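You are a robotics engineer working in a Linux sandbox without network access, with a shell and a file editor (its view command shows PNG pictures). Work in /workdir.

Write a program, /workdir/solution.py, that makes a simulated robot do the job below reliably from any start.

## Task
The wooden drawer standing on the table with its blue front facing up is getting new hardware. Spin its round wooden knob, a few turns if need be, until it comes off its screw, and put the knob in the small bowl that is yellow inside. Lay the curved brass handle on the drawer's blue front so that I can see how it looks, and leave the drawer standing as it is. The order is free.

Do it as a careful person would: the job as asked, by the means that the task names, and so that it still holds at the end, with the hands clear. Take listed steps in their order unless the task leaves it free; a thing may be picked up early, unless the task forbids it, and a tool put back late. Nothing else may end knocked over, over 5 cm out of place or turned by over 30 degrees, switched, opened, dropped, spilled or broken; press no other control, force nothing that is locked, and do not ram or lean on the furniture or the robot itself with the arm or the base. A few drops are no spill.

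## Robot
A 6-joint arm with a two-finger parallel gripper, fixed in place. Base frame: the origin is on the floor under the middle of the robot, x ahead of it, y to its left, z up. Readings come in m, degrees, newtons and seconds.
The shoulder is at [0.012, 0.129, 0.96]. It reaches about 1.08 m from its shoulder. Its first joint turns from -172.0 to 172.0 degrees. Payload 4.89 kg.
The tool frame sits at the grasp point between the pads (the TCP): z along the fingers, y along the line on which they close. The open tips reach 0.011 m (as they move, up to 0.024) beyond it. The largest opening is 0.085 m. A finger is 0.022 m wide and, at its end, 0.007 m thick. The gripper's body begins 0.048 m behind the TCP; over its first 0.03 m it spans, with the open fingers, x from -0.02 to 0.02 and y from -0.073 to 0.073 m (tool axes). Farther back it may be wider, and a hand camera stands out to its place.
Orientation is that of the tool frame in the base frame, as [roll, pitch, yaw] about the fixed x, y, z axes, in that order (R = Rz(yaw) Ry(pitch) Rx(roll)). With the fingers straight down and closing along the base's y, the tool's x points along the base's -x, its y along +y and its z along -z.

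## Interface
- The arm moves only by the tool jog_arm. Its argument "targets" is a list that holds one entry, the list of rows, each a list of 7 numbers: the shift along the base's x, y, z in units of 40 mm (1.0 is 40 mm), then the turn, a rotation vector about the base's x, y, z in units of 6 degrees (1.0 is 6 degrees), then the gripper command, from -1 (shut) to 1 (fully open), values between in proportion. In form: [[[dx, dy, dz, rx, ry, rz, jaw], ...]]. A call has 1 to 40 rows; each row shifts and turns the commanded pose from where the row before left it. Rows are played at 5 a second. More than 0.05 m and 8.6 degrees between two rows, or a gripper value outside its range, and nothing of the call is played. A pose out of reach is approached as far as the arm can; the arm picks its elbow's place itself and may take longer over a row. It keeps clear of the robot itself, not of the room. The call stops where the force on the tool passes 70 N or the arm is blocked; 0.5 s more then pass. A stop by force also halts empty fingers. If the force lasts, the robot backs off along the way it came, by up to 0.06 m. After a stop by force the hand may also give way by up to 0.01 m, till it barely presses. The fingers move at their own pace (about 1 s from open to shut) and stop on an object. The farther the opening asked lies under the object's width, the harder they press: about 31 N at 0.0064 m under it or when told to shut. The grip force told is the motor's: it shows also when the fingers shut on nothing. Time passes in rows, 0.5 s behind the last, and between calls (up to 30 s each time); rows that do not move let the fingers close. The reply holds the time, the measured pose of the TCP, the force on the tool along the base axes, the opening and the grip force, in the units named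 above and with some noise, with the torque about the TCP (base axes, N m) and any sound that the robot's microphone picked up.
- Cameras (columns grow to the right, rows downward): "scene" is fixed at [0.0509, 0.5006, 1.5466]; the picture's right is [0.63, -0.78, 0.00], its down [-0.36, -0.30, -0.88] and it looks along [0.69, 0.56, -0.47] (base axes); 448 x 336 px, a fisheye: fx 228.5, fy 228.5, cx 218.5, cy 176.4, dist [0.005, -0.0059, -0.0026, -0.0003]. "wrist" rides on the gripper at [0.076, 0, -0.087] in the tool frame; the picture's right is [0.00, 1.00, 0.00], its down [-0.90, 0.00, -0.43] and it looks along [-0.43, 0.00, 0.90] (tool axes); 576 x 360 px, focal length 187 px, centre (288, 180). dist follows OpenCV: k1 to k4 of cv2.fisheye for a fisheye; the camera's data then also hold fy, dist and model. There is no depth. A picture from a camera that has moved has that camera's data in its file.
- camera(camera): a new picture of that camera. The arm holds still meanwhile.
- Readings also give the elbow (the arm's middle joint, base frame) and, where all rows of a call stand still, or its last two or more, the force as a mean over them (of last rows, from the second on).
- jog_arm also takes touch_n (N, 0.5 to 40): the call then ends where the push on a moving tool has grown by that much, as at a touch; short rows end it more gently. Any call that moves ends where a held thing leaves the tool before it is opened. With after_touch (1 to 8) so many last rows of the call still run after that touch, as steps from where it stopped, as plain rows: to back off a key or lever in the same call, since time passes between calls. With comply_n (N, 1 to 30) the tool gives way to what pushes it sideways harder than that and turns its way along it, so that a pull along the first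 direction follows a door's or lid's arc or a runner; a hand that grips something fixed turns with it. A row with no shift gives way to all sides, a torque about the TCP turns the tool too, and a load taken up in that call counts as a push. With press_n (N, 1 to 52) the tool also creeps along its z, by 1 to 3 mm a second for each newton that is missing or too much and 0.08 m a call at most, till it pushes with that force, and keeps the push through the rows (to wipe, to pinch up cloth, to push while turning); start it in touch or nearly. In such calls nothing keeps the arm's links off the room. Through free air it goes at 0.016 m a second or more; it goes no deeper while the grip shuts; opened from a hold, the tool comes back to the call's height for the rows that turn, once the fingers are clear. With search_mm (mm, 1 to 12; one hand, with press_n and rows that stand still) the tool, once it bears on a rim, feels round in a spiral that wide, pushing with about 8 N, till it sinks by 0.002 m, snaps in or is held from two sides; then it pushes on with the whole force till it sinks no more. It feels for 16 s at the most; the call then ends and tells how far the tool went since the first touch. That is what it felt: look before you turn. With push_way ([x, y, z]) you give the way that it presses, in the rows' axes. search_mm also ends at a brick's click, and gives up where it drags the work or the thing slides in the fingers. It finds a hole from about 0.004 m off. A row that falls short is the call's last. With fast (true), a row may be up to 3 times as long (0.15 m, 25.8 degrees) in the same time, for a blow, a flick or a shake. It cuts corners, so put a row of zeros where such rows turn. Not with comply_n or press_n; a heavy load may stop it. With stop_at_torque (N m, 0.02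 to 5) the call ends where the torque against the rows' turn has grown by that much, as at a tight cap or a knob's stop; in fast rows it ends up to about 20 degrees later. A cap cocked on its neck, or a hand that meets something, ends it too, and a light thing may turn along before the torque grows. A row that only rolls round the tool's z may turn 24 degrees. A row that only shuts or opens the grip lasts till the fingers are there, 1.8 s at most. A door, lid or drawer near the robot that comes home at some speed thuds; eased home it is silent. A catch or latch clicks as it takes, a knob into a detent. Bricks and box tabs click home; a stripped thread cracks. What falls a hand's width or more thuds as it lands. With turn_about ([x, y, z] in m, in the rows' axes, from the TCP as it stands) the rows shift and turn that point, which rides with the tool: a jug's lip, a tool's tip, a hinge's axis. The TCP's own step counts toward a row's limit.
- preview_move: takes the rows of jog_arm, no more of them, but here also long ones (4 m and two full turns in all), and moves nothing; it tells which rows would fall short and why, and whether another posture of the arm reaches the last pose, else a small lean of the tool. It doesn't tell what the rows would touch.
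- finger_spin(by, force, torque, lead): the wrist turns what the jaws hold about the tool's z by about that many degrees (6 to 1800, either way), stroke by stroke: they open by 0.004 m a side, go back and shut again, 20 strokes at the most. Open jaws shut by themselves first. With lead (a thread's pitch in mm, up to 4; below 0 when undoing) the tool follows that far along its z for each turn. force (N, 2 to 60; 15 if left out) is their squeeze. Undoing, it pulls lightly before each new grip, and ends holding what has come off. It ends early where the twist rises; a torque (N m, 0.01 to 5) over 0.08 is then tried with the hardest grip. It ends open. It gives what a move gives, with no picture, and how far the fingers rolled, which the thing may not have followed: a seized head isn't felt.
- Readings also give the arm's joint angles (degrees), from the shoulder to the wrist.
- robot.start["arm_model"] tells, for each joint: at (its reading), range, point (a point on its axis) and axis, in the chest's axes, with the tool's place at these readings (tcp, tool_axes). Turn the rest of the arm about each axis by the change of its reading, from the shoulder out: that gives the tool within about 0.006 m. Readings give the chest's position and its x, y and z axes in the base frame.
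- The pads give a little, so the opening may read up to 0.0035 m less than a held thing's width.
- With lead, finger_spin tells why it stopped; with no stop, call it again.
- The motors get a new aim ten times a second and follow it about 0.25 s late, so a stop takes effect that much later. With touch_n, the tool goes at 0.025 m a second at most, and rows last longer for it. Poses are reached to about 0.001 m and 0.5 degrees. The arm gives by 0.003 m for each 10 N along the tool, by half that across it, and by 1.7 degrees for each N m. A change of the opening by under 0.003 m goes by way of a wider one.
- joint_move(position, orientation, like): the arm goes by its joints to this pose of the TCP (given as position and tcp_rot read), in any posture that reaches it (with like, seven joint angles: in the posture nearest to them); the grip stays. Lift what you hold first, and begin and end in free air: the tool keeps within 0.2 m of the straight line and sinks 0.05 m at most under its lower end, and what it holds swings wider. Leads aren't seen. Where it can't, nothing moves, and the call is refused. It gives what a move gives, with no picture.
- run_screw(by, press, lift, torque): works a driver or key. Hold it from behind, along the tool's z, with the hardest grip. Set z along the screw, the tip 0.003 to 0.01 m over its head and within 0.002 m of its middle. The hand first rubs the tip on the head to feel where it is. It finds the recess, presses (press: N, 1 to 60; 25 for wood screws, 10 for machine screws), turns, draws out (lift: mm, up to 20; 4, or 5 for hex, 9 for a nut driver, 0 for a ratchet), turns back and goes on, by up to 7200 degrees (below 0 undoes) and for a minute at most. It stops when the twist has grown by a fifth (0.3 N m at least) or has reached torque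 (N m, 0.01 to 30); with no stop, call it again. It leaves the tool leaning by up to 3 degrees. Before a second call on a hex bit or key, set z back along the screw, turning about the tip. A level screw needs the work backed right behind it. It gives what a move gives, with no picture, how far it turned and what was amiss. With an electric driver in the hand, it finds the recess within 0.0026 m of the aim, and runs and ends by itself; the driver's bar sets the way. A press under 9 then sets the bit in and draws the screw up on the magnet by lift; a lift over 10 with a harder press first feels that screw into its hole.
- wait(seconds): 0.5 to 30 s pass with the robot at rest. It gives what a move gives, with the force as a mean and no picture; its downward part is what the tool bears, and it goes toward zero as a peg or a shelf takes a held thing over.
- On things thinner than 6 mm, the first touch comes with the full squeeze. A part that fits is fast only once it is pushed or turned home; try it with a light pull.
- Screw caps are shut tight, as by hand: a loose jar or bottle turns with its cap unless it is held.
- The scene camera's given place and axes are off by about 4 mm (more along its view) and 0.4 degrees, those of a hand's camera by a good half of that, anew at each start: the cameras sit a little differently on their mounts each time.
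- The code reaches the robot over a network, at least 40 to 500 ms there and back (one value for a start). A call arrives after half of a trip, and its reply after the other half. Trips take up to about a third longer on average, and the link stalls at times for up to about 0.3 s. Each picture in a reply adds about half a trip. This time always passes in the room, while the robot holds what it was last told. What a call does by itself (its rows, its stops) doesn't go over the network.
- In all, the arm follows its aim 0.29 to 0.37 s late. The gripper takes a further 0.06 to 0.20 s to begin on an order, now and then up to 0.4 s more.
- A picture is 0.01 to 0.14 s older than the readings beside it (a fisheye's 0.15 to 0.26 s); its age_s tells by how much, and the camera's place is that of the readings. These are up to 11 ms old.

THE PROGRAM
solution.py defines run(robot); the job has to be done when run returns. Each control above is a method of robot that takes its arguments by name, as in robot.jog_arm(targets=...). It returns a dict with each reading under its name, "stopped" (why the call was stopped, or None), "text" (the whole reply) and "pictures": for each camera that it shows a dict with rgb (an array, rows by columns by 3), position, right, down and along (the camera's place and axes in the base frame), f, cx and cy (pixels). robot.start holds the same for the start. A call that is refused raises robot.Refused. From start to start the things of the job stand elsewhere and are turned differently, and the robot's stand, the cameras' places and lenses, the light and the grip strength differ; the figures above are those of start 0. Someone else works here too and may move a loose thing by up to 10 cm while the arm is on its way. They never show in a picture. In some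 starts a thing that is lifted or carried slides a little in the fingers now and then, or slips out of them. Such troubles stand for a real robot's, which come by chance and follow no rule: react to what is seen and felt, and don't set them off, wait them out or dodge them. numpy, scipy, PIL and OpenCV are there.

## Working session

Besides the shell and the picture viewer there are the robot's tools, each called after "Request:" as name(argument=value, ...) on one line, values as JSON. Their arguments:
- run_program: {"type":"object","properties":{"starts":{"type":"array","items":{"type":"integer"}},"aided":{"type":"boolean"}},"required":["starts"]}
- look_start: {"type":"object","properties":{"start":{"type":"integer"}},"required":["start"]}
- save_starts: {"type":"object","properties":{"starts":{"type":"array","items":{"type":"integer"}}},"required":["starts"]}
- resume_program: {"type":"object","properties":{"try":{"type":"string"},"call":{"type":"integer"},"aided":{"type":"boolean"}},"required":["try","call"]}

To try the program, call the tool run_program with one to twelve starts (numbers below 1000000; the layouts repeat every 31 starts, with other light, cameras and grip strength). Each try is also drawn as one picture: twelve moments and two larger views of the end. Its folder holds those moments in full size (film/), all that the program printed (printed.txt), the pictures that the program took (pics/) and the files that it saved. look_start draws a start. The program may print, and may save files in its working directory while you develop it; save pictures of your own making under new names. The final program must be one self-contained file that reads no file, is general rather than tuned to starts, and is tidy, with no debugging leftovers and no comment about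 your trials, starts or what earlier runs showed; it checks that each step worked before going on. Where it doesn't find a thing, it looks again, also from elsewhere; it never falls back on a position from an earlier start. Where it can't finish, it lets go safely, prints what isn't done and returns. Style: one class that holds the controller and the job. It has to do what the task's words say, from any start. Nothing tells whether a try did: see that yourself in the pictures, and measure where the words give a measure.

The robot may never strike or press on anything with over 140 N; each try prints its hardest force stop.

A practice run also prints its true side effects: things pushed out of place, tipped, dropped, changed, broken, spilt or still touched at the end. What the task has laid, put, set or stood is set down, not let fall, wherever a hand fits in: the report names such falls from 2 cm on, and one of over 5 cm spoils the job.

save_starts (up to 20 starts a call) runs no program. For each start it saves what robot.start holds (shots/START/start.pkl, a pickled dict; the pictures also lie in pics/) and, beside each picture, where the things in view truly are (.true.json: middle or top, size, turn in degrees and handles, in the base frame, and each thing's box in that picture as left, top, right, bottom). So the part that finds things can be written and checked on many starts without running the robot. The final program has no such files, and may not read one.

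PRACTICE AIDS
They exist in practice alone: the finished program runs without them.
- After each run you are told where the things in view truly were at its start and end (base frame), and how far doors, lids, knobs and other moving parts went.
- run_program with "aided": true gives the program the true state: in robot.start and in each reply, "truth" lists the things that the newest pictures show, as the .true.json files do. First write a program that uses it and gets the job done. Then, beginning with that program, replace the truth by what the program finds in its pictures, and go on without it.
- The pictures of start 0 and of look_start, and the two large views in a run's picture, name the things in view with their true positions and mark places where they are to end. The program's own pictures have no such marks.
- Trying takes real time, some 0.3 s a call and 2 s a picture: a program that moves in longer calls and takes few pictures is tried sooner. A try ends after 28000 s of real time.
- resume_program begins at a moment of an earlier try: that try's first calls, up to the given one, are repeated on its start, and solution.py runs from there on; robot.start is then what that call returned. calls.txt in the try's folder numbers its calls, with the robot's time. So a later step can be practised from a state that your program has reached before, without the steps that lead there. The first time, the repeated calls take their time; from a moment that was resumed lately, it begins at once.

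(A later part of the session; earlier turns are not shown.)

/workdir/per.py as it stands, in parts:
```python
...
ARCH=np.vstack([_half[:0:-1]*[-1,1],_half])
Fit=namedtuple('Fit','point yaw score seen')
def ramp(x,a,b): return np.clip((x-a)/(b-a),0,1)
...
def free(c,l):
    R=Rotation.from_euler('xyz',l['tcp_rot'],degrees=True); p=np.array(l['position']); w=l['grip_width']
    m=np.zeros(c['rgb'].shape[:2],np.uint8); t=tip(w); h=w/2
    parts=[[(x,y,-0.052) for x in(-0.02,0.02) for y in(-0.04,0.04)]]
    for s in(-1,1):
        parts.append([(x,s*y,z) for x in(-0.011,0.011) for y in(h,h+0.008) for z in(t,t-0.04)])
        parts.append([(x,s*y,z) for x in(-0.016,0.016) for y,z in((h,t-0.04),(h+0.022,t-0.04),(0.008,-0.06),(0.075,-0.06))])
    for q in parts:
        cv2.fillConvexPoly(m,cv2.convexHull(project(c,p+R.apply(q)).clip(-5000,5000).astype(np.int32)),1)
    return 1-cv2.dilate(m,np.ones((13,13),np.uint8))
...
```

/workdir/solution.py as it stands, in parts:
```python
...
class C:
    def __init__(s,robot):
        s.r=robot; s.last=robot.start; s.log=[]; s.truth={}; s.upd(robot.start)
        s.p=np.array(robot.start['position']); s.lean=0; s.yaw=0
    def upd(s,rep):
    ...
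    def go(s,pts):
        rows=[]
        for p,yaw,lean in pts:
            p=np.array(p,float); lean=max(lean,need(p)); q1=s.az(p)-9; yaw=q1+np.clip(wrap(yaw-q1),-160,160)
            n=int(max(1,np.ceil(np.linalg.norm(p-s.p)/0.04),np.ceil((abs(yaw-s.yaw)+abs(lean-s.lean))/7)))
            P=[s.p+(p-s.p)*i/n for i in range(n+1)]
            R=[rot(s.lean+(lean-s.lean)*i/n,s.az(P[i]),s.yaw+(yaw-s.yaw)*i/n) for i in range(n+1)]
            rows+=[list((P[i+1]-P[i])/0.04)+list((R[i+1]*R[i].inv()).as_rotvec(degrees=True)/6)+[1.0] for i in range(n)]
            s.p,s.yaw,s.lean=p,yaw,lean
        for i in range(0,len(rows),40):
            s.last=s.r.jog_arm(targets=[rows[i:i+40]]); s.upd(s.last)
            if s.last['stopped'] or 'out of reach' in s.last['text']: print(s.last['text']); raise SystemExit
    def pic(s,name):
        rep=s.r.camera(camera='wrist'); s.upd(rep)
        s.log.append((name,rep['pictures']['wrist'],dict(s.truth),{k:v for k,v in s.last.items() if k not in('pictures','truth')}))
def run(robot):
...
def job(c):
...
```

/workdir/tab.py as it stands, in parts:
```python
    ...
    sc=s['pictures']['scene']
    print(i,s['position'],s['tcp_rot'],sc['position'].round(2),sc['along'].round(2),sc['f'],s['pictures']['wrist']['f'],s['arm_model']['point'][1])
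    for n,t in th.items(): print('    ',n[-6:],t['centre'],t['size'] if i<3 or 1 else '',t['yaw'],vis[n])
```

View /workdir/v/a.png

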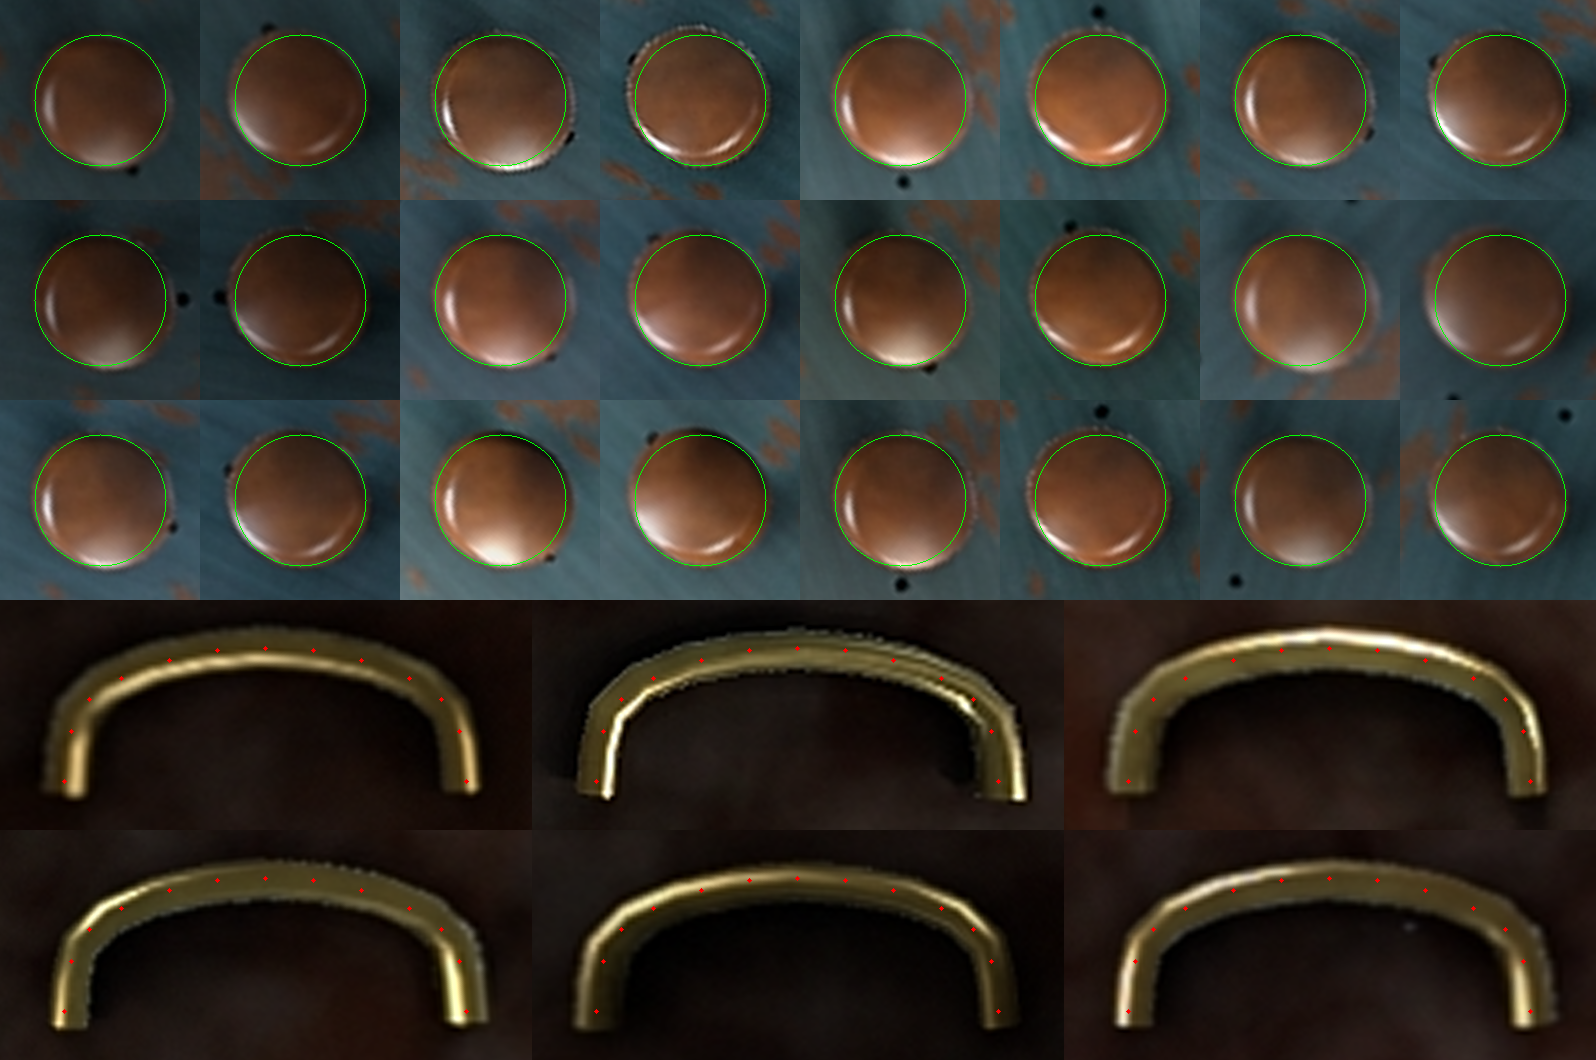

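```bash
cd /workdir; cat > main.py <<'E'
"""Unscrew the drawer's knob, put it in the yellow bowl, lay the brass handle on the front.

Things are found by matching their outlines in the wrist camera's pictures.  A pose is
[x, y, z, lean_x, lean_y, yaw]: the TCP, the way the fingers lean off the vertical and the
turn about the vertical (0: the camera stands out toward -x).  Units are m and degrees.
"""

from collections import namedtuple
from itertools import product

import cv2
import numpy as np
from scipy.spatial.transform import Rotation

# Heights and sizes of the work.
TABLE_Z = 0.76
FRONT_Z = TABLE_Z + 0.20
FRONT_HALF = (0.16, 0.065)
SCREW_HEIGHT = 0.009
KNOB_RADIUS = 0.017
KNOB_HEIGHT = 0.030
KNOB_HEAD_Z = FRONT_Z + 0.022
KNOB_PITCH_MM = 0.7
KNOB_WIDTHS = (0.020, 0.040)
BOWL_RADIUS = 0.055
BOWL_FLOOR_Z = TABLE_Z + 0.007
BOWL_RIM_Z = TABLE_Z + 0.045
BAR_RADIUS = 0.0048
BAR_WIDTHS = (0.005, 0.015)
HALF_ARCH = np.array([[0.0, 0.0168], [0.012, 0.0163], [0.024, 0.0142], [0.036, 0.0100],
                      [0.0445, 0.0045], [0.049, -0.004], [0.0503, -0.0165]])
ARCH = np.vstack([HALF_ARCH[:0:-1] * [-1, 1], HALF_ARCH])
BAR_TO_SCREW = 0.028

# The hand and the arm.
FULL_OPENING = 0.085
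FINGER_REACH = 0.024
DOWN = Rotation.from_euler("xyz", [180, 0, 180], degrees=True)
HAND_BALLS = np.array(
    [[0, 0, z, 0.043] for z in (-0.085, -0.12, -0.16, -0.20)]
    + [[0, y, z, 0.022] for y in (-0.052, 0.052) for z in (-0.055, -0.08)]
    + [[0.072, y, -0.102, 0.030] for y in (-0.012, 0.012)])
WRIST_RADIUS = 0.055
ROLL_LIMIT = 165.0
STRETCH_MARGIN = 0.007
WORK_RADIUS = 0.85
TRAVEL_Z = FRONT_Z + 0.085
HOVER = 0.07
ROOM = 0.02

# Outlines: half extent, width of the surround, coarsest cell, period of turn, least score.
Outline = namedtuple("Outline", "extent band cell period good")
OUTLINES = {
    "front": Outline(0.175, 0.030, 0.008, 180, 0.65),
    "knob": Outline(KNOB_RADIUS, 0.008, 0.002, 0, 0.60),
    "bowl": Outline(BOWL_RADIUS, 0.030, 0.005, 0, 0.55),
    "handle": Outline(0.060, 0.010, 0.003, 360, 0.52),
}
Fit = namedtuple("Fit", "point yaw score")


def wrap(angle):
    return (angle + 180.0) % 360.0 - 180.0


def ramp(value, low, high):
    return np.clip((value - low) / (high - low), 0.0, 1.0)


def heading(angle):
    return np.array([np.cos(np.radians(angle)), np.sin(np.radians(angle)), 0.0])


def bearing(vector):
    return float(np.degrees(np.arctan2(vector[1], vector[0])))


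def at_height(point, z):
    return np.array([point[0], point[1], z])


def apart(first, second):
    return float(np.hypot(first[0] - second[0], first[1] - second[1]))


def raised(pose, height):
    return pose + np.array([0, 0, height, 0, 0, 0])


def rotation_of(poses):
    poses = np.asarray(poses)
    lean = np.stack([poses[..., 4], -poses[..., 3], 0 * poses[..., 3]], axis=-1)
    spin = poses[..., 5:6] * np.array([0.0, 0.0, 1.0])
    return (Rotation.from_rotvec(lean, degrees=True)
            * Rotation.from_rotvec(spin, degrees=True) * DOWN)


def interpolate(waypoints, step, turn=7.0):
    """Poses along straight lines through the waypoints, at most a step and a turn apart."""
    path = [np.asarray(waypoints[0])[None]]
    for start, end in zip(waypoints, waypoints[1:]):
        change = end - start
        count = max(np.linalg.norm(change[:3]) / step, np.linalg.norm(change[3:]) / turn, 1)
        path.append(np.linspace(start, end, int(np.ceil(count)) + 1)[1:])
    return np.vstack(path)


def project(picture, points):
    """Pixels at which the wrist camera shows points of the base frame."""
    rays = np.asarray(points) - picture["position"]
    scale = picture["f"] / np.maximum(rays @ picture["along"], 1e-3)
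    return np.stack([picture["cx"] + scale * (rays @ picture["right"]),
                     picture["cy"] + scale * (rays @ picture["down"])], axis=-1)


def likeness(rgb, kind):
    """For each pixel, how well its colour suits a thing, from 0 to 1."""
    red, green, blue = cv2.split(cv2.GaussianBlur(rgb.astype(np.float32), (0, 0), 0.7))
    total = red + green + blue + 25
    if kind == "front":
        return ramp((green - red) / total, -0.01, 0.05)
    if kind == "knob":
        return ramp((red - green) / total, -0.04, 0.10)
    if kind == "bowl":
        return ramp((green - blue) / total, 0.11, 0.19)
    return ramp((green - blue - 0.7 * abs(red - green)) / (total + 60), 0.0, 0.09)


def outline_distance(kind, u, v):
    """Distance of points from a thing's outline in its own axes, negative inside."""
    if kind == "front":
        return np.maximum(abs(u) - FRONT_HALF[0], abs(v) - FRONT_HALF[1])
    if kind == "handle":
        distance = np.full(u.shape, np.inf)
        for start, (du, dv) in zip(ARCH, np.diff(ARCH, axis=0)):
            su, sv = u - start[0], v - start[1]
            along = np.clip((su * du + sv * dv) / (du * du + dv * dv), 0, 1)
            distance = np.minimum(distance, np.hypot(su - along * du, sv - along * dv))
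        return distance - BAR_RADIUS
    return np.hypot(u, v) - OUTLINES[kind].extent


def correlate(values, weights, inside, support):
    """Correlation of a weighted map with a template at each shift; low where little shows."""
    def summed(image, kernel):
        return cv2.matchTemplate(image, kernel.astype(np.float32), cv2.TM_CCORR)

    weighted = weights * values
    count = np.maximum(summed(weights, support), 1.0)
    count_inside = summed(weights, inside)
    share = count_inside / count
    mean = summed(weighted, support) / count
    covariance = summed(weighted, inside) / count - share * mean
    variance = np.maximum(summed(weighted * values, support) / count - mean ** 2, 0.0)
    score = covariance / np.sqrt((variance + 0.01) * np.maximum(share * (1 - share), 1e-3))
    return score * ramp(np.minimum(count_inside / inside.sum(), count / support.sum()), 0.3, 0.55)


def match(picture, visible, kind, centre, span):
    """Best fit of a thing's outline in the level plane through centre, coarse to fine."""
    extent, band, cell, period, _ = OUTLINES[kind]
    colour = likeness(picture["rgb"], kind)
    step = 10.0
    yaws = np.arange(0.0, max(period, 1), step)
    best = Fit(np.asarray(centre, float), 0.0, 0.0)
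    for _ in range(3):
        size, shifts = int(np.ceil((extent + band) / cell)), int(np.ceil(span / cell))
        x, y = np.meshgrid(*[np.arange(-size - shifts, size + shifts + 1) * cell] * 2)
        pixels = project(picture, best.point + np.dstack([x, y, 0 * x])).astype(np.float32)
        values, weights = (cv2.remap(image, pixels, None, cv2.INTER_LINEAR)
                           for image in (colour, visible))
        x, y = x[shifts:-shifts, shifts:-shifts], y[shifts:-shifts, shifts:-shifts]
        fits = []
        for yaw in yaws:
            cos, sin, _ = heading(yaw)
            distance = outline_distance(kind, x * cos + y * sin, y * cos - x * sin)
            support = (distance < band) & (distance > -1.5 * band)
            inside = ramp(distance, cell / 2, -cell / 2) * support
            scores = correlate(values, weights, inside, support)
            row, column = np.unravel_index(scores.argmax(), scores.shape)
            shift = np.array([column - shifts, row - shifts, 0]) * cell
            fits.append(Fit(best.point + shift, float(yaw), float(scores[row, column])))
        best = max(fits, key=lambda fit: fit.score)
        span, cell, band, step = 1.5 * cell, cell / 2.5, 0.75 * band, step / 3.5
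        yaws = best.yaw + step * np.arange(-3, 4) if period else [0.0]
    return best


class DrawerJob:
    """The arm's controller, its eyes and the job."""

    def __init__(self, robot):
        self.robot = robot
        self.state = robot.start
        self.opening = FULL_OPENING
        self.load = None
        self.picture = None
        self.camera_error = np.zeros(3)
        self.drawer = None
        self.bowl = None
        self.handle = None
        self.knob_is_on = True
        self.lost_at = None
        self.read_arm_model(robot.start)

    # ------------------------------------------------------------------ the arm's geometry

    def read_arm_model(self, start):
        model = start["arm_model"]
        points, side = np.array(model["point"]), np.array(model["axis"][1])
        flat = points - np.outer(points @ side, side)
        self.shoulder = np.array(start["chest position"]) + points[0]
        self.side_offset = (points[6] - points[0]) @ side
        self.upper_arm = np.linalg.norm(flat[3] - flat[1])
        self.forearm = np.linalg.norm(flat[4] - flat[3])
        self.wrist_link = (points[5] - points[6]) @ np.array(model["axis"][5])
        self.hand_length = (model["tcp"] - points[5]) @ np.array(model["tool_axes"][2])

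    @property
    def pose(self):
        """The measured pose, its yaw counted the way the last joint is wound."""
        rotation = Rotation.from_euler("xyz", self.state["tcp_rot"], degrees=True)
        x, y, z = rotation.apply([0, 0, 1])
        lean = np.degrees(np.arctan2(np.hypot(x, y), -z)) * heading(bearing([x, y]))[:2]
        pose = np.r_[self.state["position"], lean, 0.0]
        yaw = (rotation * DOWN.inv()).as_quat()
        yaw = 2 * np.degrees(np.arctan2(yaw[2], yaw[3]))
        wound = self.state["joint angles"][0] - self.state["joint angles"][-1]
        pose[5] = wound + wrap(yaw - wound)
        return pose

    def azimuth(self, point):
        return bearing(point[:3] - self.shoulder)

    def posture(self, poses):
        """For each pose: is it in reach, and where the wrist and the forearm then lie."""
        axes = rotation_of(poses).as_matrix()
        wrist = poses[:, :3] - self.hand_length * axes[:, :, 2]
        x, y, _ = (wrist - self.shoulder).T
        swing = np.arctan2(y, x) - np.arcsin(np.minimum(self.side_offset / np.hypot(x, y), 1))
        side = np.stack([-np.sin(swing), np.cos(swing), 0 * swing], axis=1)
        link = np.cross(axes[:, :, 2], side)
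        link /= np.linalg.norm(link, axis=1, keepdims=True)
        bend = wrist - self.wrist_link * link
        end = bend - self.side_offset * side
        stretch = np.linalg.norm(end - self.shoulder, axis=1, keepdims=True)
        way = (end - self.shoulder) / stretch
        along = (stretch ** 2 + self.upper_arm ** 2 - self.forearm ** 2) / (2 * stretch)
        across = np.sqrt(np.maximum(self.upper_arm ** 2 - along ** 2, 0))
        elbow = self.shoulder + along * way + across * np.cross(way, side)
        roll = np.degrees(np.arctan2(-np.sum(link * axes[:, :, 1], axis=1),
                                     -np.sum(link * axes[:, :, 0], axis=1)))
        spare = self.upper_arm + self.forearm - stretch[:, 0]
        in_reach = (spare > STRETCH_MARGIN) & (abs(roll) < ROLL_LIMIT)
        limbs = [np.linspace(*ends, 4, axis=1) for ends in
                 ((wrist, bend), (bend, end), (end, (end + elbow) / 2))]
        return in_reach, np.concatenate(limbs, axis=1)

    def obstacles(self):
        """Upright blocks on the table: middle, yaw, half sizes, rounding and top."""
        blocks = [(self.shoulder, 0.0, (9.0, 9.0), 0.0, TABLE_Z)]
        if self.drawer is not None:
            radius, height = (KNOB_RADIUS, KNOB_HEIGHT) if self.knob_is_on else (0, SCREW_HEIGHT)
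            blocks.append((self.drawer.point, self.drawer.yaw, FRONT_HALF, 0.0, FRONT_Z))
            blocks.append((self.drawer.point, 0.0, (0, 0), radius, FRONT_Z + height))
        if self.bowl is not None:
            blocks.append((self.bowl.point, 0.0, (0, 0), BOWL_RADIUS + 0.005, BOWL_RIM_Z))
        return blocks

    def clearance(self, poses, opening, floor=0.0):
        """Each pose's least gap to the obstacles; fingers may near those no higher than floor."""
        tips = [[0, side * (opening / 2 + out), z, radius] for side in (-1, 1)
                for out, z, radius in ((0.002, 0.013, 0.012), (0.012, -0.022, 0.018))]
        if self.load == "handle":
            tips += [[x, y, 0.022, 0.012] for x in (-0.05, 0, 0.05) for y in (-0.03, 0, 0.03)]
        elif self.load == "knob":
            tips += [[0, 0, 0.018, KNOB_RADIUS]]
        balls = np.vstack([tips, HAND_BALLS])
        hand = poses[:, None, :3] + balls[:, :3] @ rotation_of(poses).inv().as_matrix()
        limbs = self.posture(poses)[1]
        centres = np.concatenate([hand, limbs], axis=1)
        radii = np.r_[balls[:, 3], np.full(limbs.shape[1], WRIST_RADIUS)]
        least = np.full(len(poses), np.inf)
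        for middle, yaw, half, rounding, top in self.obstacles():
            u, v = (abs((centres - middle) @ heading(yaw + turn)) - size
                    for turn, size in zip((0, 90), half))
            level = np.hypot(np.maximum(u, 0), np.maximum(v, 0)) - rounding
            gaps = np.hypot(np.maximum(level, 0), np.maximum(centres[..., 2] - top, 0)) - radii
            first = len(tips) if top <= floor + SCREW_HEIGHT + 1e-3 else 0
            least = np.minimum(least, gaps[:, first:].min(axis=1))
        return least

    def aim(self, point, depth, yaws, leans):
        """Poses whose z axis meets the point at this depth, for all the yaws and leans."""
        azimuth = self.azimuth(point)
        poses = np.array([[*point, *lean[:2], azimuth + wrap(yaw - azimuth + 9) - 9]
                          for yaw, lean in product(yaws, leans)])
        poses[:, :3] -= depth * rotation_of(poses).apply([0, 0, 1])
        return poses

    def choose(self, poses, costs, opening, floor=0.0, hover=0.0):
        """The cheapest pose that is in reach and has room, from a hover straight above on."""
        room = np.full(len(poses), np.inf)
        for height in np.linspace(0, hover, 3 if hover else 1):
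            level = raised(poses, height)
            gaps = self.clearance(level, opening, floor)
            room = np.minimum(room, np.where(self.posture(level)[0], gaps, -1.0))
        costs = costs + 1500 * np.maximum(ROOM + 0.005 - room, 0)
        costs = costs + 0.01 * abs(poses[:, 5] - self.pose[5])
        usable = np.flatnonzero(room > 0.004)
        return poses[usable[costs[usable].argmin()]] if len(usable) else None

    def upright_pose(self, point, depth, lean=0.0, opening=None, floor=0.0, hover=0.0):
        """A pose aimed at the point, its camera toward the robot, leaning as little as it can."""
        azimuth = self.azimuth(point)
        leans = [out * heading(azimuth) + side * heading(azimuth + 90)
                 for out in np.arange(lean, 46, 3) for side in range(-24, 25, 8)]
        poses = self.aim(point, depth, azimuth + np.arange(-120, 121, 30), leans)
        costs = (np.linalg.norm(poses[:, 3:5] - lean * heading(azimuth)[:2], axis=1)
                 + 0.1 * abs(poses[:, 5] - azimuth))
        return self.choose(poses, costs, opening or self.opening, floor, hover)

    def lifted(self, pose, z):
        """The pose at a height, leaning outward as far as the reach demands."""
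        poses = np.tile(pose, (25, 1))
        poses[:, 2] = z
        poses[:, 3:5] += np.outer(np.arange(25) * 2.0, heading(self.azimuth(pose))[:2])
        return poses[self.posture(poses)[0].argmax()]

    def plan(self, goal):
        """Waypoints to the goal: straight if there is room, else over the drawer."""
        start = self.pose
        wanted = min(ROOM, self.clearance(np.array([start, goal]), self.opening).min() - 0.002)
        routes = [[start, goal]]
        for first, last in product((0.3, 0.15, 0.0), (0.4, 0.55, 0.7, 0.85, 1.0)):
            turns = [start + share * (goal - start) for share in (first, last)]
            for pose, yaw in zip(turns, (start[5], goal[5])):
                pose[5] = yaw
            routes.append([start, *(self.lifted(p, max(p[2], TRAVEL_Z)) for p in turns), goal])
        routes.sort(key=lambda route: np.linalg.norm(np.diff(route, axis=0)[:, :3], axis=1).sum())
        gaps = np.array([self.clearance(interpolate(route, 0.01), self.opening).min()
                         for route in routes])
        if gaps.max() < min(wanted, 0.003):
            return None
        return routes[np.argmax(np.minimum(gaps, wanted))][1:]

    # ------------------------------------------------------------------ moving and gripping

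    def jog(self, steps, **options):
        """Play rows at the present opening; False if the robot cut them short."""
        jaw = 2 * self.opening / FULL_OPENING - 1
        rows = [[*map(float, step), jaw] for step in steps]
        for first in range(0, len(rows), 40):
            self.state = self.robot.jog_arm(targets=[rows[first:first + 40]], **options)
            if self.state["stopped"] or "out of reach" in self.state["text"]:
                return False
        return True

    def move(self, *waypoints, step=0.03, **options):
        path = interpolate([self.pose, *waypoints], step)
        rotations = rotation_of(path)
        turns = (rotations[1:] * rotations[:-1].inv()).as_rotvec(degrees=True)
        return self.jog(np.c_[np.diff(path[:, :3], axis=0) / 0.04, turns / 6], **options)

    def travel(self, goal):
        """Go to a pose through free air; False if the way is barred or the load is lost."""
        route = None if goal is None else self.plan(goal)
        if route is None:
            return False
        self.move(*route, step=0.025 if self.load else 0.04)
        return np.linalg.norm(self.pose[:3] - goal[:3]) < 0.01 and not self.load_is_lost()

    def settle(self, goal, tolerance):
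        """Take up the play of the joints until the TCP stands on the goal."""
        for _ in range(4):
            if np.linalg.norm(self.pose[:3] - goal[:3]) < tolerance:
                break
            self.move(goal)

    def lower(self, goal, beyond):
        """Feel the way down to the goal and a little beyond; the height left over it."""
        if self.move(raised(goal, 0.016), step=0.005, touch_n=5):
            self.settle(raised(goal, 0.016), 0.0015)
        for force in (2, 4):
            self.move(raised(goal, -beyond), step=0.001, touch_n=force)
            if self.pose[2] - goal[2] < 0.005 or self.load_is_lost():
                break
        return self.pose[2] - goal[2]

    def rise(self, height, step=0.012):
        pose = self.pose
        self.move(self.lifted(pose, pose[2] + height), step=step)

    def set_opening(self, opening):
        if opening != self.opening:
            self.opening = opening
            self.jog(np.zeros((1, 6)))

    def grips(self, widths):
        return widths[0] < self.state["grip_width"] < widths[1] and self.state["grip_force"] > 4

    def take(self, thing):
        """Shut the fingers; True if they hold something as wide as the thing."""
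        self.set_opening(0.0)
        self.jog(np.zeros((2, 6)))
        self.load = thing
        return not self.load_is_lost()

    def load_is_lost(self):
        """Notice when the load has left the fingers, and remember where."""
        if self.load is None:
            return False
        if self.state["stopped"]:
            self.jog(np.zeros((2, 6)))
        if self.grips(KNOB_WIDTHS if self.load == "knob" else BAR_WIDTHS):
            return False
        print(f"The {self.load} is not in the fingers.")
        self.load, self.lost_at = None, self.pose[:3]
        return True

    def let_go(self):
        self.load = None
        self.set_opening(min(self.state["grip_width"] + 0.012, FULL_OPENING))

    # ------------------------------------------------------------------ seeing

    def look(self):
        picture = dict(self.robot.camera(camera="wrist")["pictures"]["wrist"])
        picture["position"] = picture["position"] - rotation_of(self.pose).apply(self.camera_error)
        self.picture = picture

    def visible(self, z):
        """Pixels in which neither the hand nor the drawer hides the plane at height z."""
        half = self.state["grip_width"] / 2
        tip = FINGER_REACH - 0.013 * (2 * half / FULL_OPENING) ** 3
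        parts = [list(product((-0.02, 0.02), (-0.04, 0.04), [-0.052]))]
        for side in (-1, 1):
            parts.append(list(product((-0.011, 0.011), side * np.array([half, half + 0.008]),
                                      (tip, tip - 0.04))))
            linkage = (half, tip - 0.04), (half + 0.022, tip - 0.04), (0.008, -0.06), (0.075, -0.06)
            parts.append([(x, side * y, z) for x in (-0.016, 0.016) for y, z in linkage])
        if self.load == "knob":
            parts.append(list(product((-0.014, 0.014), (-0.014, 0.014), (0.0, 0.03))))
        pose = self.pose
        solids = [pose[:3] + rotation_of(pose).apply(part) for part in parts]
        if self.drawer is not None and z < FRONT_Z - 0.01:
            solids.append(self.drawer_points())
        hidden = np.zeros(self.picture["rgb"].shape[:2], np.uint8)
        for solid in solids:
            solid = solid[(solid - self.picture["position"]) @ self.picture["along"] > 0.01]
            if len(solid) > 2:
                pixels = project(self.picture, solid).astype(np.int32)
                cv2.fillConvexPoly(hidden, cv2.convexHull(pixels), 1)
        return 1 - cv2.dilate(hidden, np.ones((11, 11), np.uint8)).astype(np.float32)

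    def drawer_points(self):
        grid = np.array(list(product(*[np.linspace(-1, 1, 9)] * 3)))
        half_height = (FRONT_Z - TABLE_Z) / 2
        turn = Rotation.from_euler("z", self.drawer.yaw, degrees=True)
        return (at_height(self.drawer.point, TABLE_Z + half_height)
                + turn.apply(grid * [*FRONT_HALF, half_height]))

    def see(self, kind, near, z, span):
        """The thing in the newest picture, within a span of a place, or None."""
        fit = match(self.picture, self.visible(z), kind, at_height(near, z), span)
        return fit if fit.score >= OUTLINES[kind].good else None

    def look_at(self, point, distance, lean=0.0):
        """Take a picture of a place from above; False if the arm didn't get there."""
        if self.load is None:
            self.set_opening(FULL_OPENING)
        arrived = self.travel(self.upright_pose(point, distance, lean))
        if arrived:
            self.look()
        return arrived

    def places_around(self, *known):
        """Where to search the table: at known places first, then all around the drawer."""
        azimuth = self.azimuth(self.drawer.point)
        places = [at_height(point, TABLE_Z) for point in known if point is not None]
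        for side, out in ((-0.3, 0.85), (0.3, 0.85), (-0.3, 1.0), (0.3, 1.0), (0, 1.05), (0, 0.7),
                          (-0.55, 0.85), (0.55, 0.85)):
            place = self.shoulder + out * heading(azimuth) + side * heading(azimuth + 90)
            places.append(at_height(place, TABLE_Z))
        return places

    def find_drawer(self):
        """Pan until the blue front shows; note the bowl and the handle on the way."""
        first = self.azimuth(self.pose)
        for turn in (0, 35, -35, 70, -70, 105, -105):
            if abs(first + turn) > 120:
                continue
            place = at_height(self.shoulder + WORK_RADIUS * heading(first + turn), FRONT_Z)
            if not self.look_at(place, 0.30, lean=20):
                continue
            self.drawer = self.see("front", place, FRONT_Z, 0.55)
            if self.drawer is not None and self.check_drawer():
                self.bowl = self.see("bowl", self.drawer.point, BOWL_RIM_Z, 0.6)
                self.handle = self.see("handle", self.drawer.point, TABLE_Z + BAR_RADIUS, 0.55)
                return True
        return False

    def check_drawer(self):
        """Look at the whole front from above and take its place anew."""
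        for distance, lean in ((0.19, 12), (0.28, 20)):
            if self.look_at(self.drawer.point, distance, lean):
                fit = self.see("front", self.drawer.point, FRONT_Z, 0.16)
                if fit is not None:
                    self.drawer = fit
                    return True
        return False

    def find_bowl(self):
        for place in self.places_around(self.bowl and self.bowl.point):
            carrying = self.load
            if self.look_at(place, 0.22 if carrying else 0.32, lean=8):
                fit = self.see("bowl", place, BOWL_RIM_Z, 0.35)
                if fit is not None:
                    self.bowl = fit
                    return True
            elif carrying and not self.load:
                break
        return False

    # ------------------------------------------------------------------ the knob

    def locate_knob(self):
        """The knob's axis, seen from two opposite sides, which also tells the camera's error."""
        self.set_opening(FULL_OPENING)
        azimuth = self.azimuth(self.drawer.point)
        terms, seen = [], []
        for yaw in (azimuth + 80, azimuth - 100):
            pose = np.r_[self.drawer.point[:2], 0, 0, 0, yaw]
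            if not self.travel(self.lifted(pose, KNOB_HEAD_Z + 0.058)):
                return None
            self.look()
            fit = self.see("knob", self.drawer.point, KNOB_HEAD_Z, 0.02)
            if fit is None:
                return None
            terms.append(np.c_[np.eye(2), rotation_of(self.pose).as_matrix()[:2, :2]])
            seen.append(fit.point[:2])
        x, y, *error = np.linalg.solve(np.vstack(terms), np.concatenate(seen))
        if np.hypot(*error) > 0.009:
            return None
        self.camera_error[:2] += error
        return np.array([x, y, KNOB_HEAD_Z])

    def unscrew_knob(self):
        """Spin the knob until it is off its screw and in the fingers."""
        knob = self.locate_knob()
        if knob is None:
            return False
        grip = np.r_[knob[:2], KNOB_HEAD_Z + 0.010, 0, 0, self.pose[5]]
        self.set_opening(0.06)
        self.move(raised(grip, 0.03))
        if self.move(grip, step=0.005, touch_n=4):
            self.settle(grip, 0.0007)
            self.look()
            fit = self.see("knob", knob, KNOB_HEAD_Z, 0.012)
            if fit is not None and apart(fit.point, knob) < 0.005 and self.spin():
                self.knob_is_on = False
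                held = self.take("knob")
                self.rise(0.035, step=0.006)
                return held and not self.load_is_lost()
        self.set_opening(0.06)
        self.rise(0.055)
        return False

    def spin(self):
        for _ in range(7):
            self.state = self.robot.finger_spin(by=-1080, force=20, torque=0.3, lead=-KNOB_PITCH_MM)
            if self.state["stopped"]:
                return "come off" in self.state["stopped"]
        return False

    def put_knob_in_bowl(self):
        """Stand the held knob on the bowl's floor, following the bowl if it has moved."""
        for _ in range(6):
            floor = at_height(self.bowl.point, BOWL_FLOOR_Z)
            goal = self.upright_pose(floor, KNOB_HEIGHT + 0.002, opening=0.045, floor=BOWL_RIM_Z,
                                     hover=HOVER)
            fit = None
            if goal is not None and self.travel(self.lifted(goal, goal[2] + HOVER + 0.01)):
                self.look()
                fit = self.see("bowl", floor, BOWL_RIM_Z, 0.15)
            if self.load is None:
                return
            if fit is None:
                if not self.find_bowl():
                    return
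                continue
            self.bowl = fit
            if apart(fit.point, floor) > 0.015:
                continue
            goal[:2] += fit.point[:2] - floor[:2]
            gap = self.lower(goal, 0.012)
            if self.load is not None and gap < 0.022:
                self.let_go()
            self.rise(goal[2] + HOVER + 0.01 - self.pose[2])
            if self.load is None:
                return

    def knob_is_in_bowl(self):
        return True

    def do_knob(self):
        if self.bowl is None and not self.find_bowl():
            print("The bowl was not found.")
            return
        for _ in range(4):
            if not self.knob_is_on or self.unscrew_knob():
                break
            self.check_drawer()
        if self.load:
            self.put_knob_in_bowl()

    # ------------------------------------------------------------------ the handle

    def find_handle(self):
        for place in self.places_around(self.handle and self.handle.point):
            if self.look_at(place, 0.30, lean=8):
                self.handle = self.see("handle", place, TABLE_Z + BAR_RADIUS, 0.35)
                if self.handle is not None:
                    return True
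        return False

    def bar_grip(self, fit):
        """A pose that pinches the middle of the handle's bow, fingertips on what it lies on."""
        along, across = heading(fit.yaw), heading(fit.yaw + 90)
        leans = [pitch * along + roll * across
                 for pitch in range(-30, 31, 3) for roll in range(-9, 10, 3)]
        bar = fit.point + HALF_ARCH[0, 1] * across
        poses = self.aim(bar, FINGER_REACH - BAR_RADIUS, (fit.yaw, fit.yaw + 180), leans)
        costs = abs(poses[:, 3:5] @ along[:2]) + 3 * abs(poses[:, 3:5] @ across[:2])
        return self.choose(poses, costs, 0.026, fit.point[2] - BAR_RADIUS, 0.04)

    def pick_handle(self):
        """Pinch the handle where a last close look shows it; the pose of the grip, or None."""
        for _ in range(5):
            grip = self.bar_grip(self.handle)
            self.set_opening(0.07)
            if grip is None or not self.travel(self.lifted(grip, grip[2] + HOVER)):
                return None
            self.look()
            before = self.handle
            fit = self.see("handle", before.point, before.point[2], 0.14)
            if fit is None:
                return None
            self.handle = fit
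            if apart(fit.point, before.point) < 0.012 and abs(wrap(fit.yaw - before.yaw)) < 8:
                break
        else:
            return None
        grip = self.bar_grip(self.handle)
        if grip is None or abs(grip[5] - self.pose[5]) > 45:
            return None
        self.set_opening(0.026)
        self.move(raised(grip, 0.04))
        if self.lower(grip, 0.008) < 0.009:
            self.move(raised(self.pose, 0.0005))
            grip = self.pose
            if self.take("handle"):
                self.rise(HOVER, step=0.008)
                return None if self.load_is_lost() else grip
        self.set_opening(0.026)
        self.rise(HOVER)
        return None

    def laying_pose(self, grip):
        """The grip, carried over so that the handle lies along the front, bowed round the screw."""
        poses = []
        for yaw in (self.drawer.yaw, self.drawer.yaw + 180):
            turn = Rotation.from_euler("z", yaw - self.handle.yaw, degrees=True)
            offset = BAR_TO_SCREW - HALF_ARCH[0, 1] + (0.0 if not self.knob_is_on else 0.012)
            middle = at_height(self.drawer.point, FRONT_Z + BAR_RADIUS) + offset * heading(yaw + 90)
            point = middle + turn.apply(grip[:3] - self.handle.point)
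            poses.append(self.aim(point, 0.0, [grip[5] + yaw - self.handle.yaw],
                                  [turn.apply([*grip[3:5], 0])])[0])
        return self.choose(np.array(poses), np.zeros(2), 0.022, FRONT_Z + KNOB_HEIGHT, 0.03)

    def lay_handle(self, grip):
        for _ in range(5):
            goal = self.laying_pose(grip)
            if goal is None:
                return
            view = goal.copy()
            view[:3] -= 0.06 * heading(goal[5])
            if not self.travel(self.lifted(view, goal[2] + HOVER)):
                return
            self.look()
            before = self.drawer
            fit = self.see("front", before.point, FRONT_Z, 0.14)
            if fit is None:
                self.check_drawer()
                continue
            self.drawer = fit
            if apart(fit.point, before.point) > 0.015:
                continue
            goal = self.laying_pose(grip)
            if not self.travel(self.lifted(goal, goal[2] + 0.05)):
                return
            gap = self.lower(goal, 0.008)
            if self.load is not None and gap < 0.02:
                self.let_go()
            self.rise(goal[2] + HOVER - self.pose[2])
            if self.load is None:
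                return

    def handle_is_on_front(self):
        if not self.check_drawer():
            return False
        fit = self.see("handle", self.drawer.point, FRONT_Z + BAR_RADIUS, 0.16)
        return fit is not None

    def do_handle(self):
        for _ in range(5):
            if not self.find_handle():
                return
            grip = self.pick_handle()
            if grip is not None:
                self.lay_handle(grip)
                if self.load is None and self.handle_is_on_front():
                    return

    # ------------------------------------------------------------------ the job

    def run(self):
        if not self.find_drawer():
            print("Not done: the drawer was not found.")
            return
        self.do_knob()
        self.do_handle()


def run(robot):
    DrawerJob(robot).run()
E
cat > devtail.py <<'E'


# ---- development wrapper
import pickle as _pk, traceback as _tb
_N={'dresser drawer':'drawer','old wooden knob':'knob','small bowl':'bowl','curved brass handle':'handle'}
class _Spy:
    def __init__(s,robot):
        s._r=robot; s.start=robot.start; s.Refused=robot.Refused; s.truth={}; s.log=[]; s.last=robot.start; s.n=0; s._upd(robot.start); s.job=None
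    def _upd(s,rep):
        for t in rep.get('truth',[]):
            n=_N.get(t['name'])
            if n:
                o=s.truth.get(n)
                if o and np.linalg.norm(np.subtract(o['centre'],t['centre']))>0.004 and (s.job is None or s.job.load!=n): print('   TRUTH',n,o['centre'],'->',t['centre'],t['yaw'],t['tilt'])
                s.truth[n]=t
    def __getattr__(s,name):
        def call(**k):
            rep=getattr(s._r,name)(**k); s.n+=1; s._upd(rep)
            if name=='camera':
                s.log.append((s.n,rep['pictures']['wrist'],dict(s.truth),{a:b for a,b in s.last.items() if a not in('pictures','truth')}))
                print(s.n,'camera #%d'%(len(s.log)-1))
            else:
                s.last=rep
                extra=[l[:150] for l in rep['text'].split('\n') if l.split(':')[0] not in('clock','position','tcp_rot','contact_force','wrist_torque','grip_width','grip_force','joint angles','elbow','chest position','chest axes','mean force',"joints allow a turn about the tool's z of")]
                L=s.truth.get(s.job.load) if s.job else None
                print(s.n,name,len(k['targets'][0]) if 'targets' in k else '',k.get('touch_n',''),'t=%.0f'%rep['clock'],rep['position'],np.round(s.job.pose[3:] if 0 else rep['tcp_rot']),'q',rep['joint angles'][3],rep['joint angles'][6],'F',rep['contact_force'],'w',rep['grip_width'],rep['grip_force'],extra or '',('LOAD',np.round((np.subtract(L['centre'],rep['position']))*1000),L['tilt']) if L else '')
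            return rep
        return call
_match=match
def match(picture,visible,kind,centre,span,*a,**k):
    f=_match(picture,visible,kind,centre,span,*a,**k)
    t=_spy.truth.get({'front':'drawer'}.get(kind,kind.split()[-1]))
    print('   fit',kind,np.round(f.point,4),round(f.yaw,1),'score %.2f'%f.score,('err',np.round((f.point[:2]-t['centre'][:2])*1000,1),t['yaw']) if t else '')
    return f
def run(robot):
    global _spy
    _spy=_Spy(robot); job=DrawerJob(_spy); _spy.job=job
    if '_hook' in globals(): _hook(job)
    try: job.run()
    except Exception: print('CRASH',_tb.format_exc())
    _pk.dump(_spy.log,open('log.pkl','wb'))
    print('.'*1500)
E
cat > tscene.py <<'E'
import pickle,json,numpy as np,cv2,main as M
def pf(p,P):
    r=np.asarray(P)-p['position']; x,y,z=r@p['right'],r@p['down'],r@p['along']
    rho=np.maximum(np.hypot(x,y),1e-9); th=np.arctan2(rho,z); k=p['dist']; td=th*(1+k[0]*th**2+k[1]*th**4+k[2]*th**6+k[3]*th**8)
    return np.stack([p['cx']+p['f']*td*x/rho,p['cy']+p['f']*td*y/rho],-1)
M.project=pf
for i in range(31):
    s=pickle.load(open(f'shots/{i}/start.pkl','rb')); p=s['pictures']['scene']
    t=json.load(open(f'shots/{i}/pics/000_scene.true.json'))['things'][0]
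    f=M.match(p,np.ones(p['rgb'].shape[:2],np.float32),'front',[0.3,0,0.96],1.0)
    print(i,round(f.score,2),np.round(np.hypot(*(f.point[:2]-t['centre'][:2])),3),end=' | ')
class R: start=s
j=M.DrawerJob(R); print(vars(j).keys(), j.shoulder,j.side_offset,j.upper_arm,j.forearm,j.wrist_link,j.hand_length,j.pose)
E
python3 tscene.py; cat main.py devtail.py > solution.py
```

```text
0 0.89 0.009 | 1 0.69 0.043 | 2 0.88 0.007 | 3 0.85 0.001 | 4 0.47 0.856 | 5 0.73 0.034 | 6 0.57 0.706 | 7 0.62 0.746 | 8 0.86 0.008 | 9 0.87 0.007 | 10 0.49 0.043 | 11 0.87 0.008 | 12 0.49 0.022 | 13 0.82 0.016 | 14 0.87 0.01 | 15 0.86 0.011 | 16 0.73 0.006 | 17 0.75 0.005 | 18 0.89 0.002 | 19 0.48 0.033 | 20 0.54 0.789 | 21 0.86 0.004 | 22 0.77 0.01 | 23 0.59 0.016 | 24 0.52 0.402 | 25 0.86 0.003 | 26 0.76 0.003 | 27 0.87 0.002 | 28 0.47 0.055 | 29 0.78 0.013 | 30 0.85 0.004 | dict_keys(['robot', 'state', 'opening', 'load', 'picture', 'camera_error', 'drawer', 'bowl', 'handle', 'knob_is_on', 'lost_at', 'shoulder', 'side_offset', 'upper_arm', 'forearm', 'wrist_link', 'hand_length']) [0.06 0.   0.96] 0.13403247 0.42496352758481765 0.3920287361881068 0.09996502000000002 0.24201309999999998 [4.06800000e-01 2.91600000e-01 1.13120000e+00 4.29649529e-31
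 7.01670930e-15 3.55271368e-15]
```

Request:
run_program(starts=[1,2,13], aided=true)

```text
start 1: the program ran to its end; ended at 290 s after 51 calls; force stops 0; side effects: none; picture: runs/007_start1/film.png
truly, at the start (base frame, m): dresser drawer middle [0.681, 0.497, 0.864], turned -128.0 degrees; small bowl middle [0.296, 0.967, 0.783], turned 76.0 degrees; curved brass handle middle [0.767, 0.356, 0.765], turned 173.0 degrees
truly, at the end (base frame, m): dresser drawer middle [0.681, 0.498, 0.864], turned -128.0 degrees; old wooden knob middle [0.296, 0.968, 0.782], turned -171.0 degrees; small bowl middle [0.296, 0.967, 0.783], turned 76.0 degrees; curved brass handle middle [0.672, 0.502, 0.965], turned 48.0 degrees
w 0.0097 27.8  ('LOAD', array([ 10., -10., -20.]), 0)
46 jog_arm 25 2 t=282 [0.6623, 0.5122, 0.9849] [ 180.    2. -132.] q 56.8 -17.2 F [-0.1, 0.7, 0.3] w 0.0097 28.1 ["stopped in row 18: the force on the tool changed by as much as was asked; the commanded pose now lies on the row's line, as far along as the tool got"] ('LOAD', array([ 10., -10., -20.]), 0)
47 jog_arm 1  t=284 [0.6621, 0.5125, 0.9851] [ 180.    2. -132.] q 56.8 -17.2 F [-2.5, 0.3, 0.2] w 0.0211 0.1  
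48 jog_arm 6  t=286 [0.6617, 0.5118, 1.0552] [ 180.    2. -132.] q 47.9 -17.2 F [0.1, -0.2, 0.1] w 0.0219 0.0  
49 jog_arm 1  t=288 [0.6618, 0.5118, 1.0552] [ 180.    2. -132.] q 47.9 -17.2 F [-0.2, -1.2, 0.1] w 0.0854 0.1  
50 jog_arm 4  t=289 [0.6527, 0.4701, 1.1446] [-180.   12. -142.] q 57.3 -10.3 F [1.2, -0.8, -0.1] w 0.0854 0.1  
51 camera #10
   fit front [0.6791 0.4999 0.96  ] 52.0 score 0.90 ('err', array([-1.9,  1.9]), -128.0)
   fit handle [0.6725 0.5027 0.9648] 47.1 score 0.88 ('err', array([0.5, 0.7]), 48.0)
............................................................................................................................................................................................................................................................................................................................................................................................................................................................................................................................................................................................................................................................................................................................................................................................................................................................................................................................................................................................................................................................................................................................................................................................................................................................................................................................................................................................................................................................................................................................................................

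start 2: the program ran to its end; ended at 311 s after 57 calls; force stops 0; side effects: none; picture: runs/007_start2/film.png
truly, at the start (base frame, m): dresser drawer middle [0.657, 0.547, 0.864], turned -12.0 degrees; old wooden knob middle [0.657, 0.547, 0.975], turned -12.0 degrees; small bowl middle [0.336, 0.832, 0.783], turned 150.0 degrees; curved brass handle middle [0.84, 0.375, 0.765], turned 132.0 degrees
truly, at the end (base frame, m): dresser drawer middle [0.656, 0.546, 0.864], turned -12.0 degrees; old wooden knob middle [0.335, 0.832, 0.782], turned -63.0 degrees; small bowl middle [0.336, 0.832, 0.783], turned 150.0 degrees; curved brass handle middle [0.65, 0.562, 0.965], turned -11.0 degrees; cross screwdriver middle [0.813, 0.672, 0.775], turned -35.0 degrees
.2, 0.3, -1.1] w 0.0096 32.3  ('LOAD', array([ -3., -14., -19.]), 0)
52 jog_arm 24 2 t=301 [0.6535, 0.5759, 0.9841] [180.   0. 169.] q 42.2 46.2 F [0.6, 0.0, 0.3] w 0.0096 33.2 ["stopped in row 18: the force on the tool changed by as much as was asked; the commanded pose now lies on the row's line, as far along as the tool got"] ('LOAD', array([ -3., -14., -19.]), 0)
53 jog_arm 1  t=302 [0.6535, 0.5759, 0.9841] [180.   0. 169.] q 42.2 46.2 F [-0.6, -0.2, -0.2] w 0.022 0.0  
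54 jog_arm 6  t=305 [0.6546, 0.5754, 1.0541] [180.   0. 169.] q 29.7 46.1 F [0.3, 0.0, -0.2] w 0.0223 0.1  
55 jog_arm 1  t=307 [0.6548, 0.5754, 1.0554] [180.   0. 169.] q 29.4 46.1 F [-0.2, 0.0, 0.0] w 0.0855 0.0  
56 jog_arm 10  t=310 [0.6186, 0.5226, 1.1451] [-180.   12. -137.] q 55.1 -10.4 F [0.0, -0.4, 0.1] w 0.0855 0.0  
57 camera #12
   fit front [0.6582 0.5442 0.96  ] 168.8 score 0.90 ('err', array([ 2.2, -1.8]), -12.0)
   fit handle [0.651  0.561  0.9648] 350.0 score 0.85 ('err', array([ 1., -1.]), -11.0)
............................................................................................................................................................................................................................................................................................................................................................................................................................................................................................................................................................................................................................................................................................................................................................................................................................................................................................................................................................................................................................................................................................................................................................................................................................................................................................................................................................................................................................................................................................................................................................

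start 13: the program ran to its end; ended at 298 s after 60 calls; force stops 0; side effects: none; picture: runs/007_start13/film.png
truly, at the start (base frame, m): dresser drawer middle [0.598, 0.549, 0.864], turned -113.0 degrees; old wooden knob middle [0.598, 0.549, 0.975], turned -113.0 degrees; small bowl middle [0.457, 0.695, 0.783], turned -51.0 degrees; curved brass handle middle [0.911, 0.26, 0.765], turned -19.0 degrees
truly, at the end (base frame, m): dresser drawer middle [0.597, 0.549, 0.864], turned -113.0 degrees; old wooden knob middle [0.455, 0.693, 0.782], turned -177.0 degrees; small bowl middle [0.457, 0.695, 0.783], turned -51.0 degrees; curved brass handle middle [0.585, 0.539, 0.965], turned 62.0 degrees
 0.0096 32.6  ('LOAD', array([ 14.,  -6., -19.]), 1)
55 jog_arm 24 2 t=290 [0.5716, 0.5448, 0.9846] [-180.   -0. -118.] q 64.5 -25.1 F [0.5, 0.1, 0.6] w 0.0096 32.6 ["stopped in row 18: the force on the tool changed by as much as was asked; the commanded pose now lies on the row's line, as far along as the tool got"] ('LOAD', array([ 13.,  -6., -20.]), 1)
56 jog_arm 1  t=292 [0.5716, 0.5448, 0.9846] [-180.   -0. -118.] q 64.5 -25.1 F [0.0, -0.4, 0.4] w 0.0223 0.0  
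57 jog_arm 6  t=294 [0.5715, 0.5449, 1.0546] [-180.   -0. -118.] q 56.2 -25.1 F [-0.3, -0.9, -1.4] w 0.0223 0.0  
58 jog_arm 1  t=296 [0.5714, 0.5449, 1.0544] [-180.   -0. -118.] q 56.2 -25.1 F [0.4, 0.0, 0.2] w 0.0853 0.1  
59 jog_arm 3  t=297 [0.5686, 0.5049, 1.1461] [ 180.   12. -135.] q 66.1 -11.4 F [-0.1, -0.8, 0.4] w 0.0853 0.1  
60 camera #15
   fit front [0.5935 0.546  0.96  ] 67.1 score 0.87 ('err', array([-3.5, -3. ]), -113.0)
   fit handle [0.5845 0.5361 0.9648] 60.8 score 0.88 ('err', array([-0.5, -2.9]), 62.0)
............................................................................................................................................................................................................................................................................................................................................................................................................................................................................................................................................................................................................................................................................................................................................................................................................................................................................................................................................................................................................................................................................................................................................................................................................................................................................................................................................................................................................................................................................................................................................................
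```

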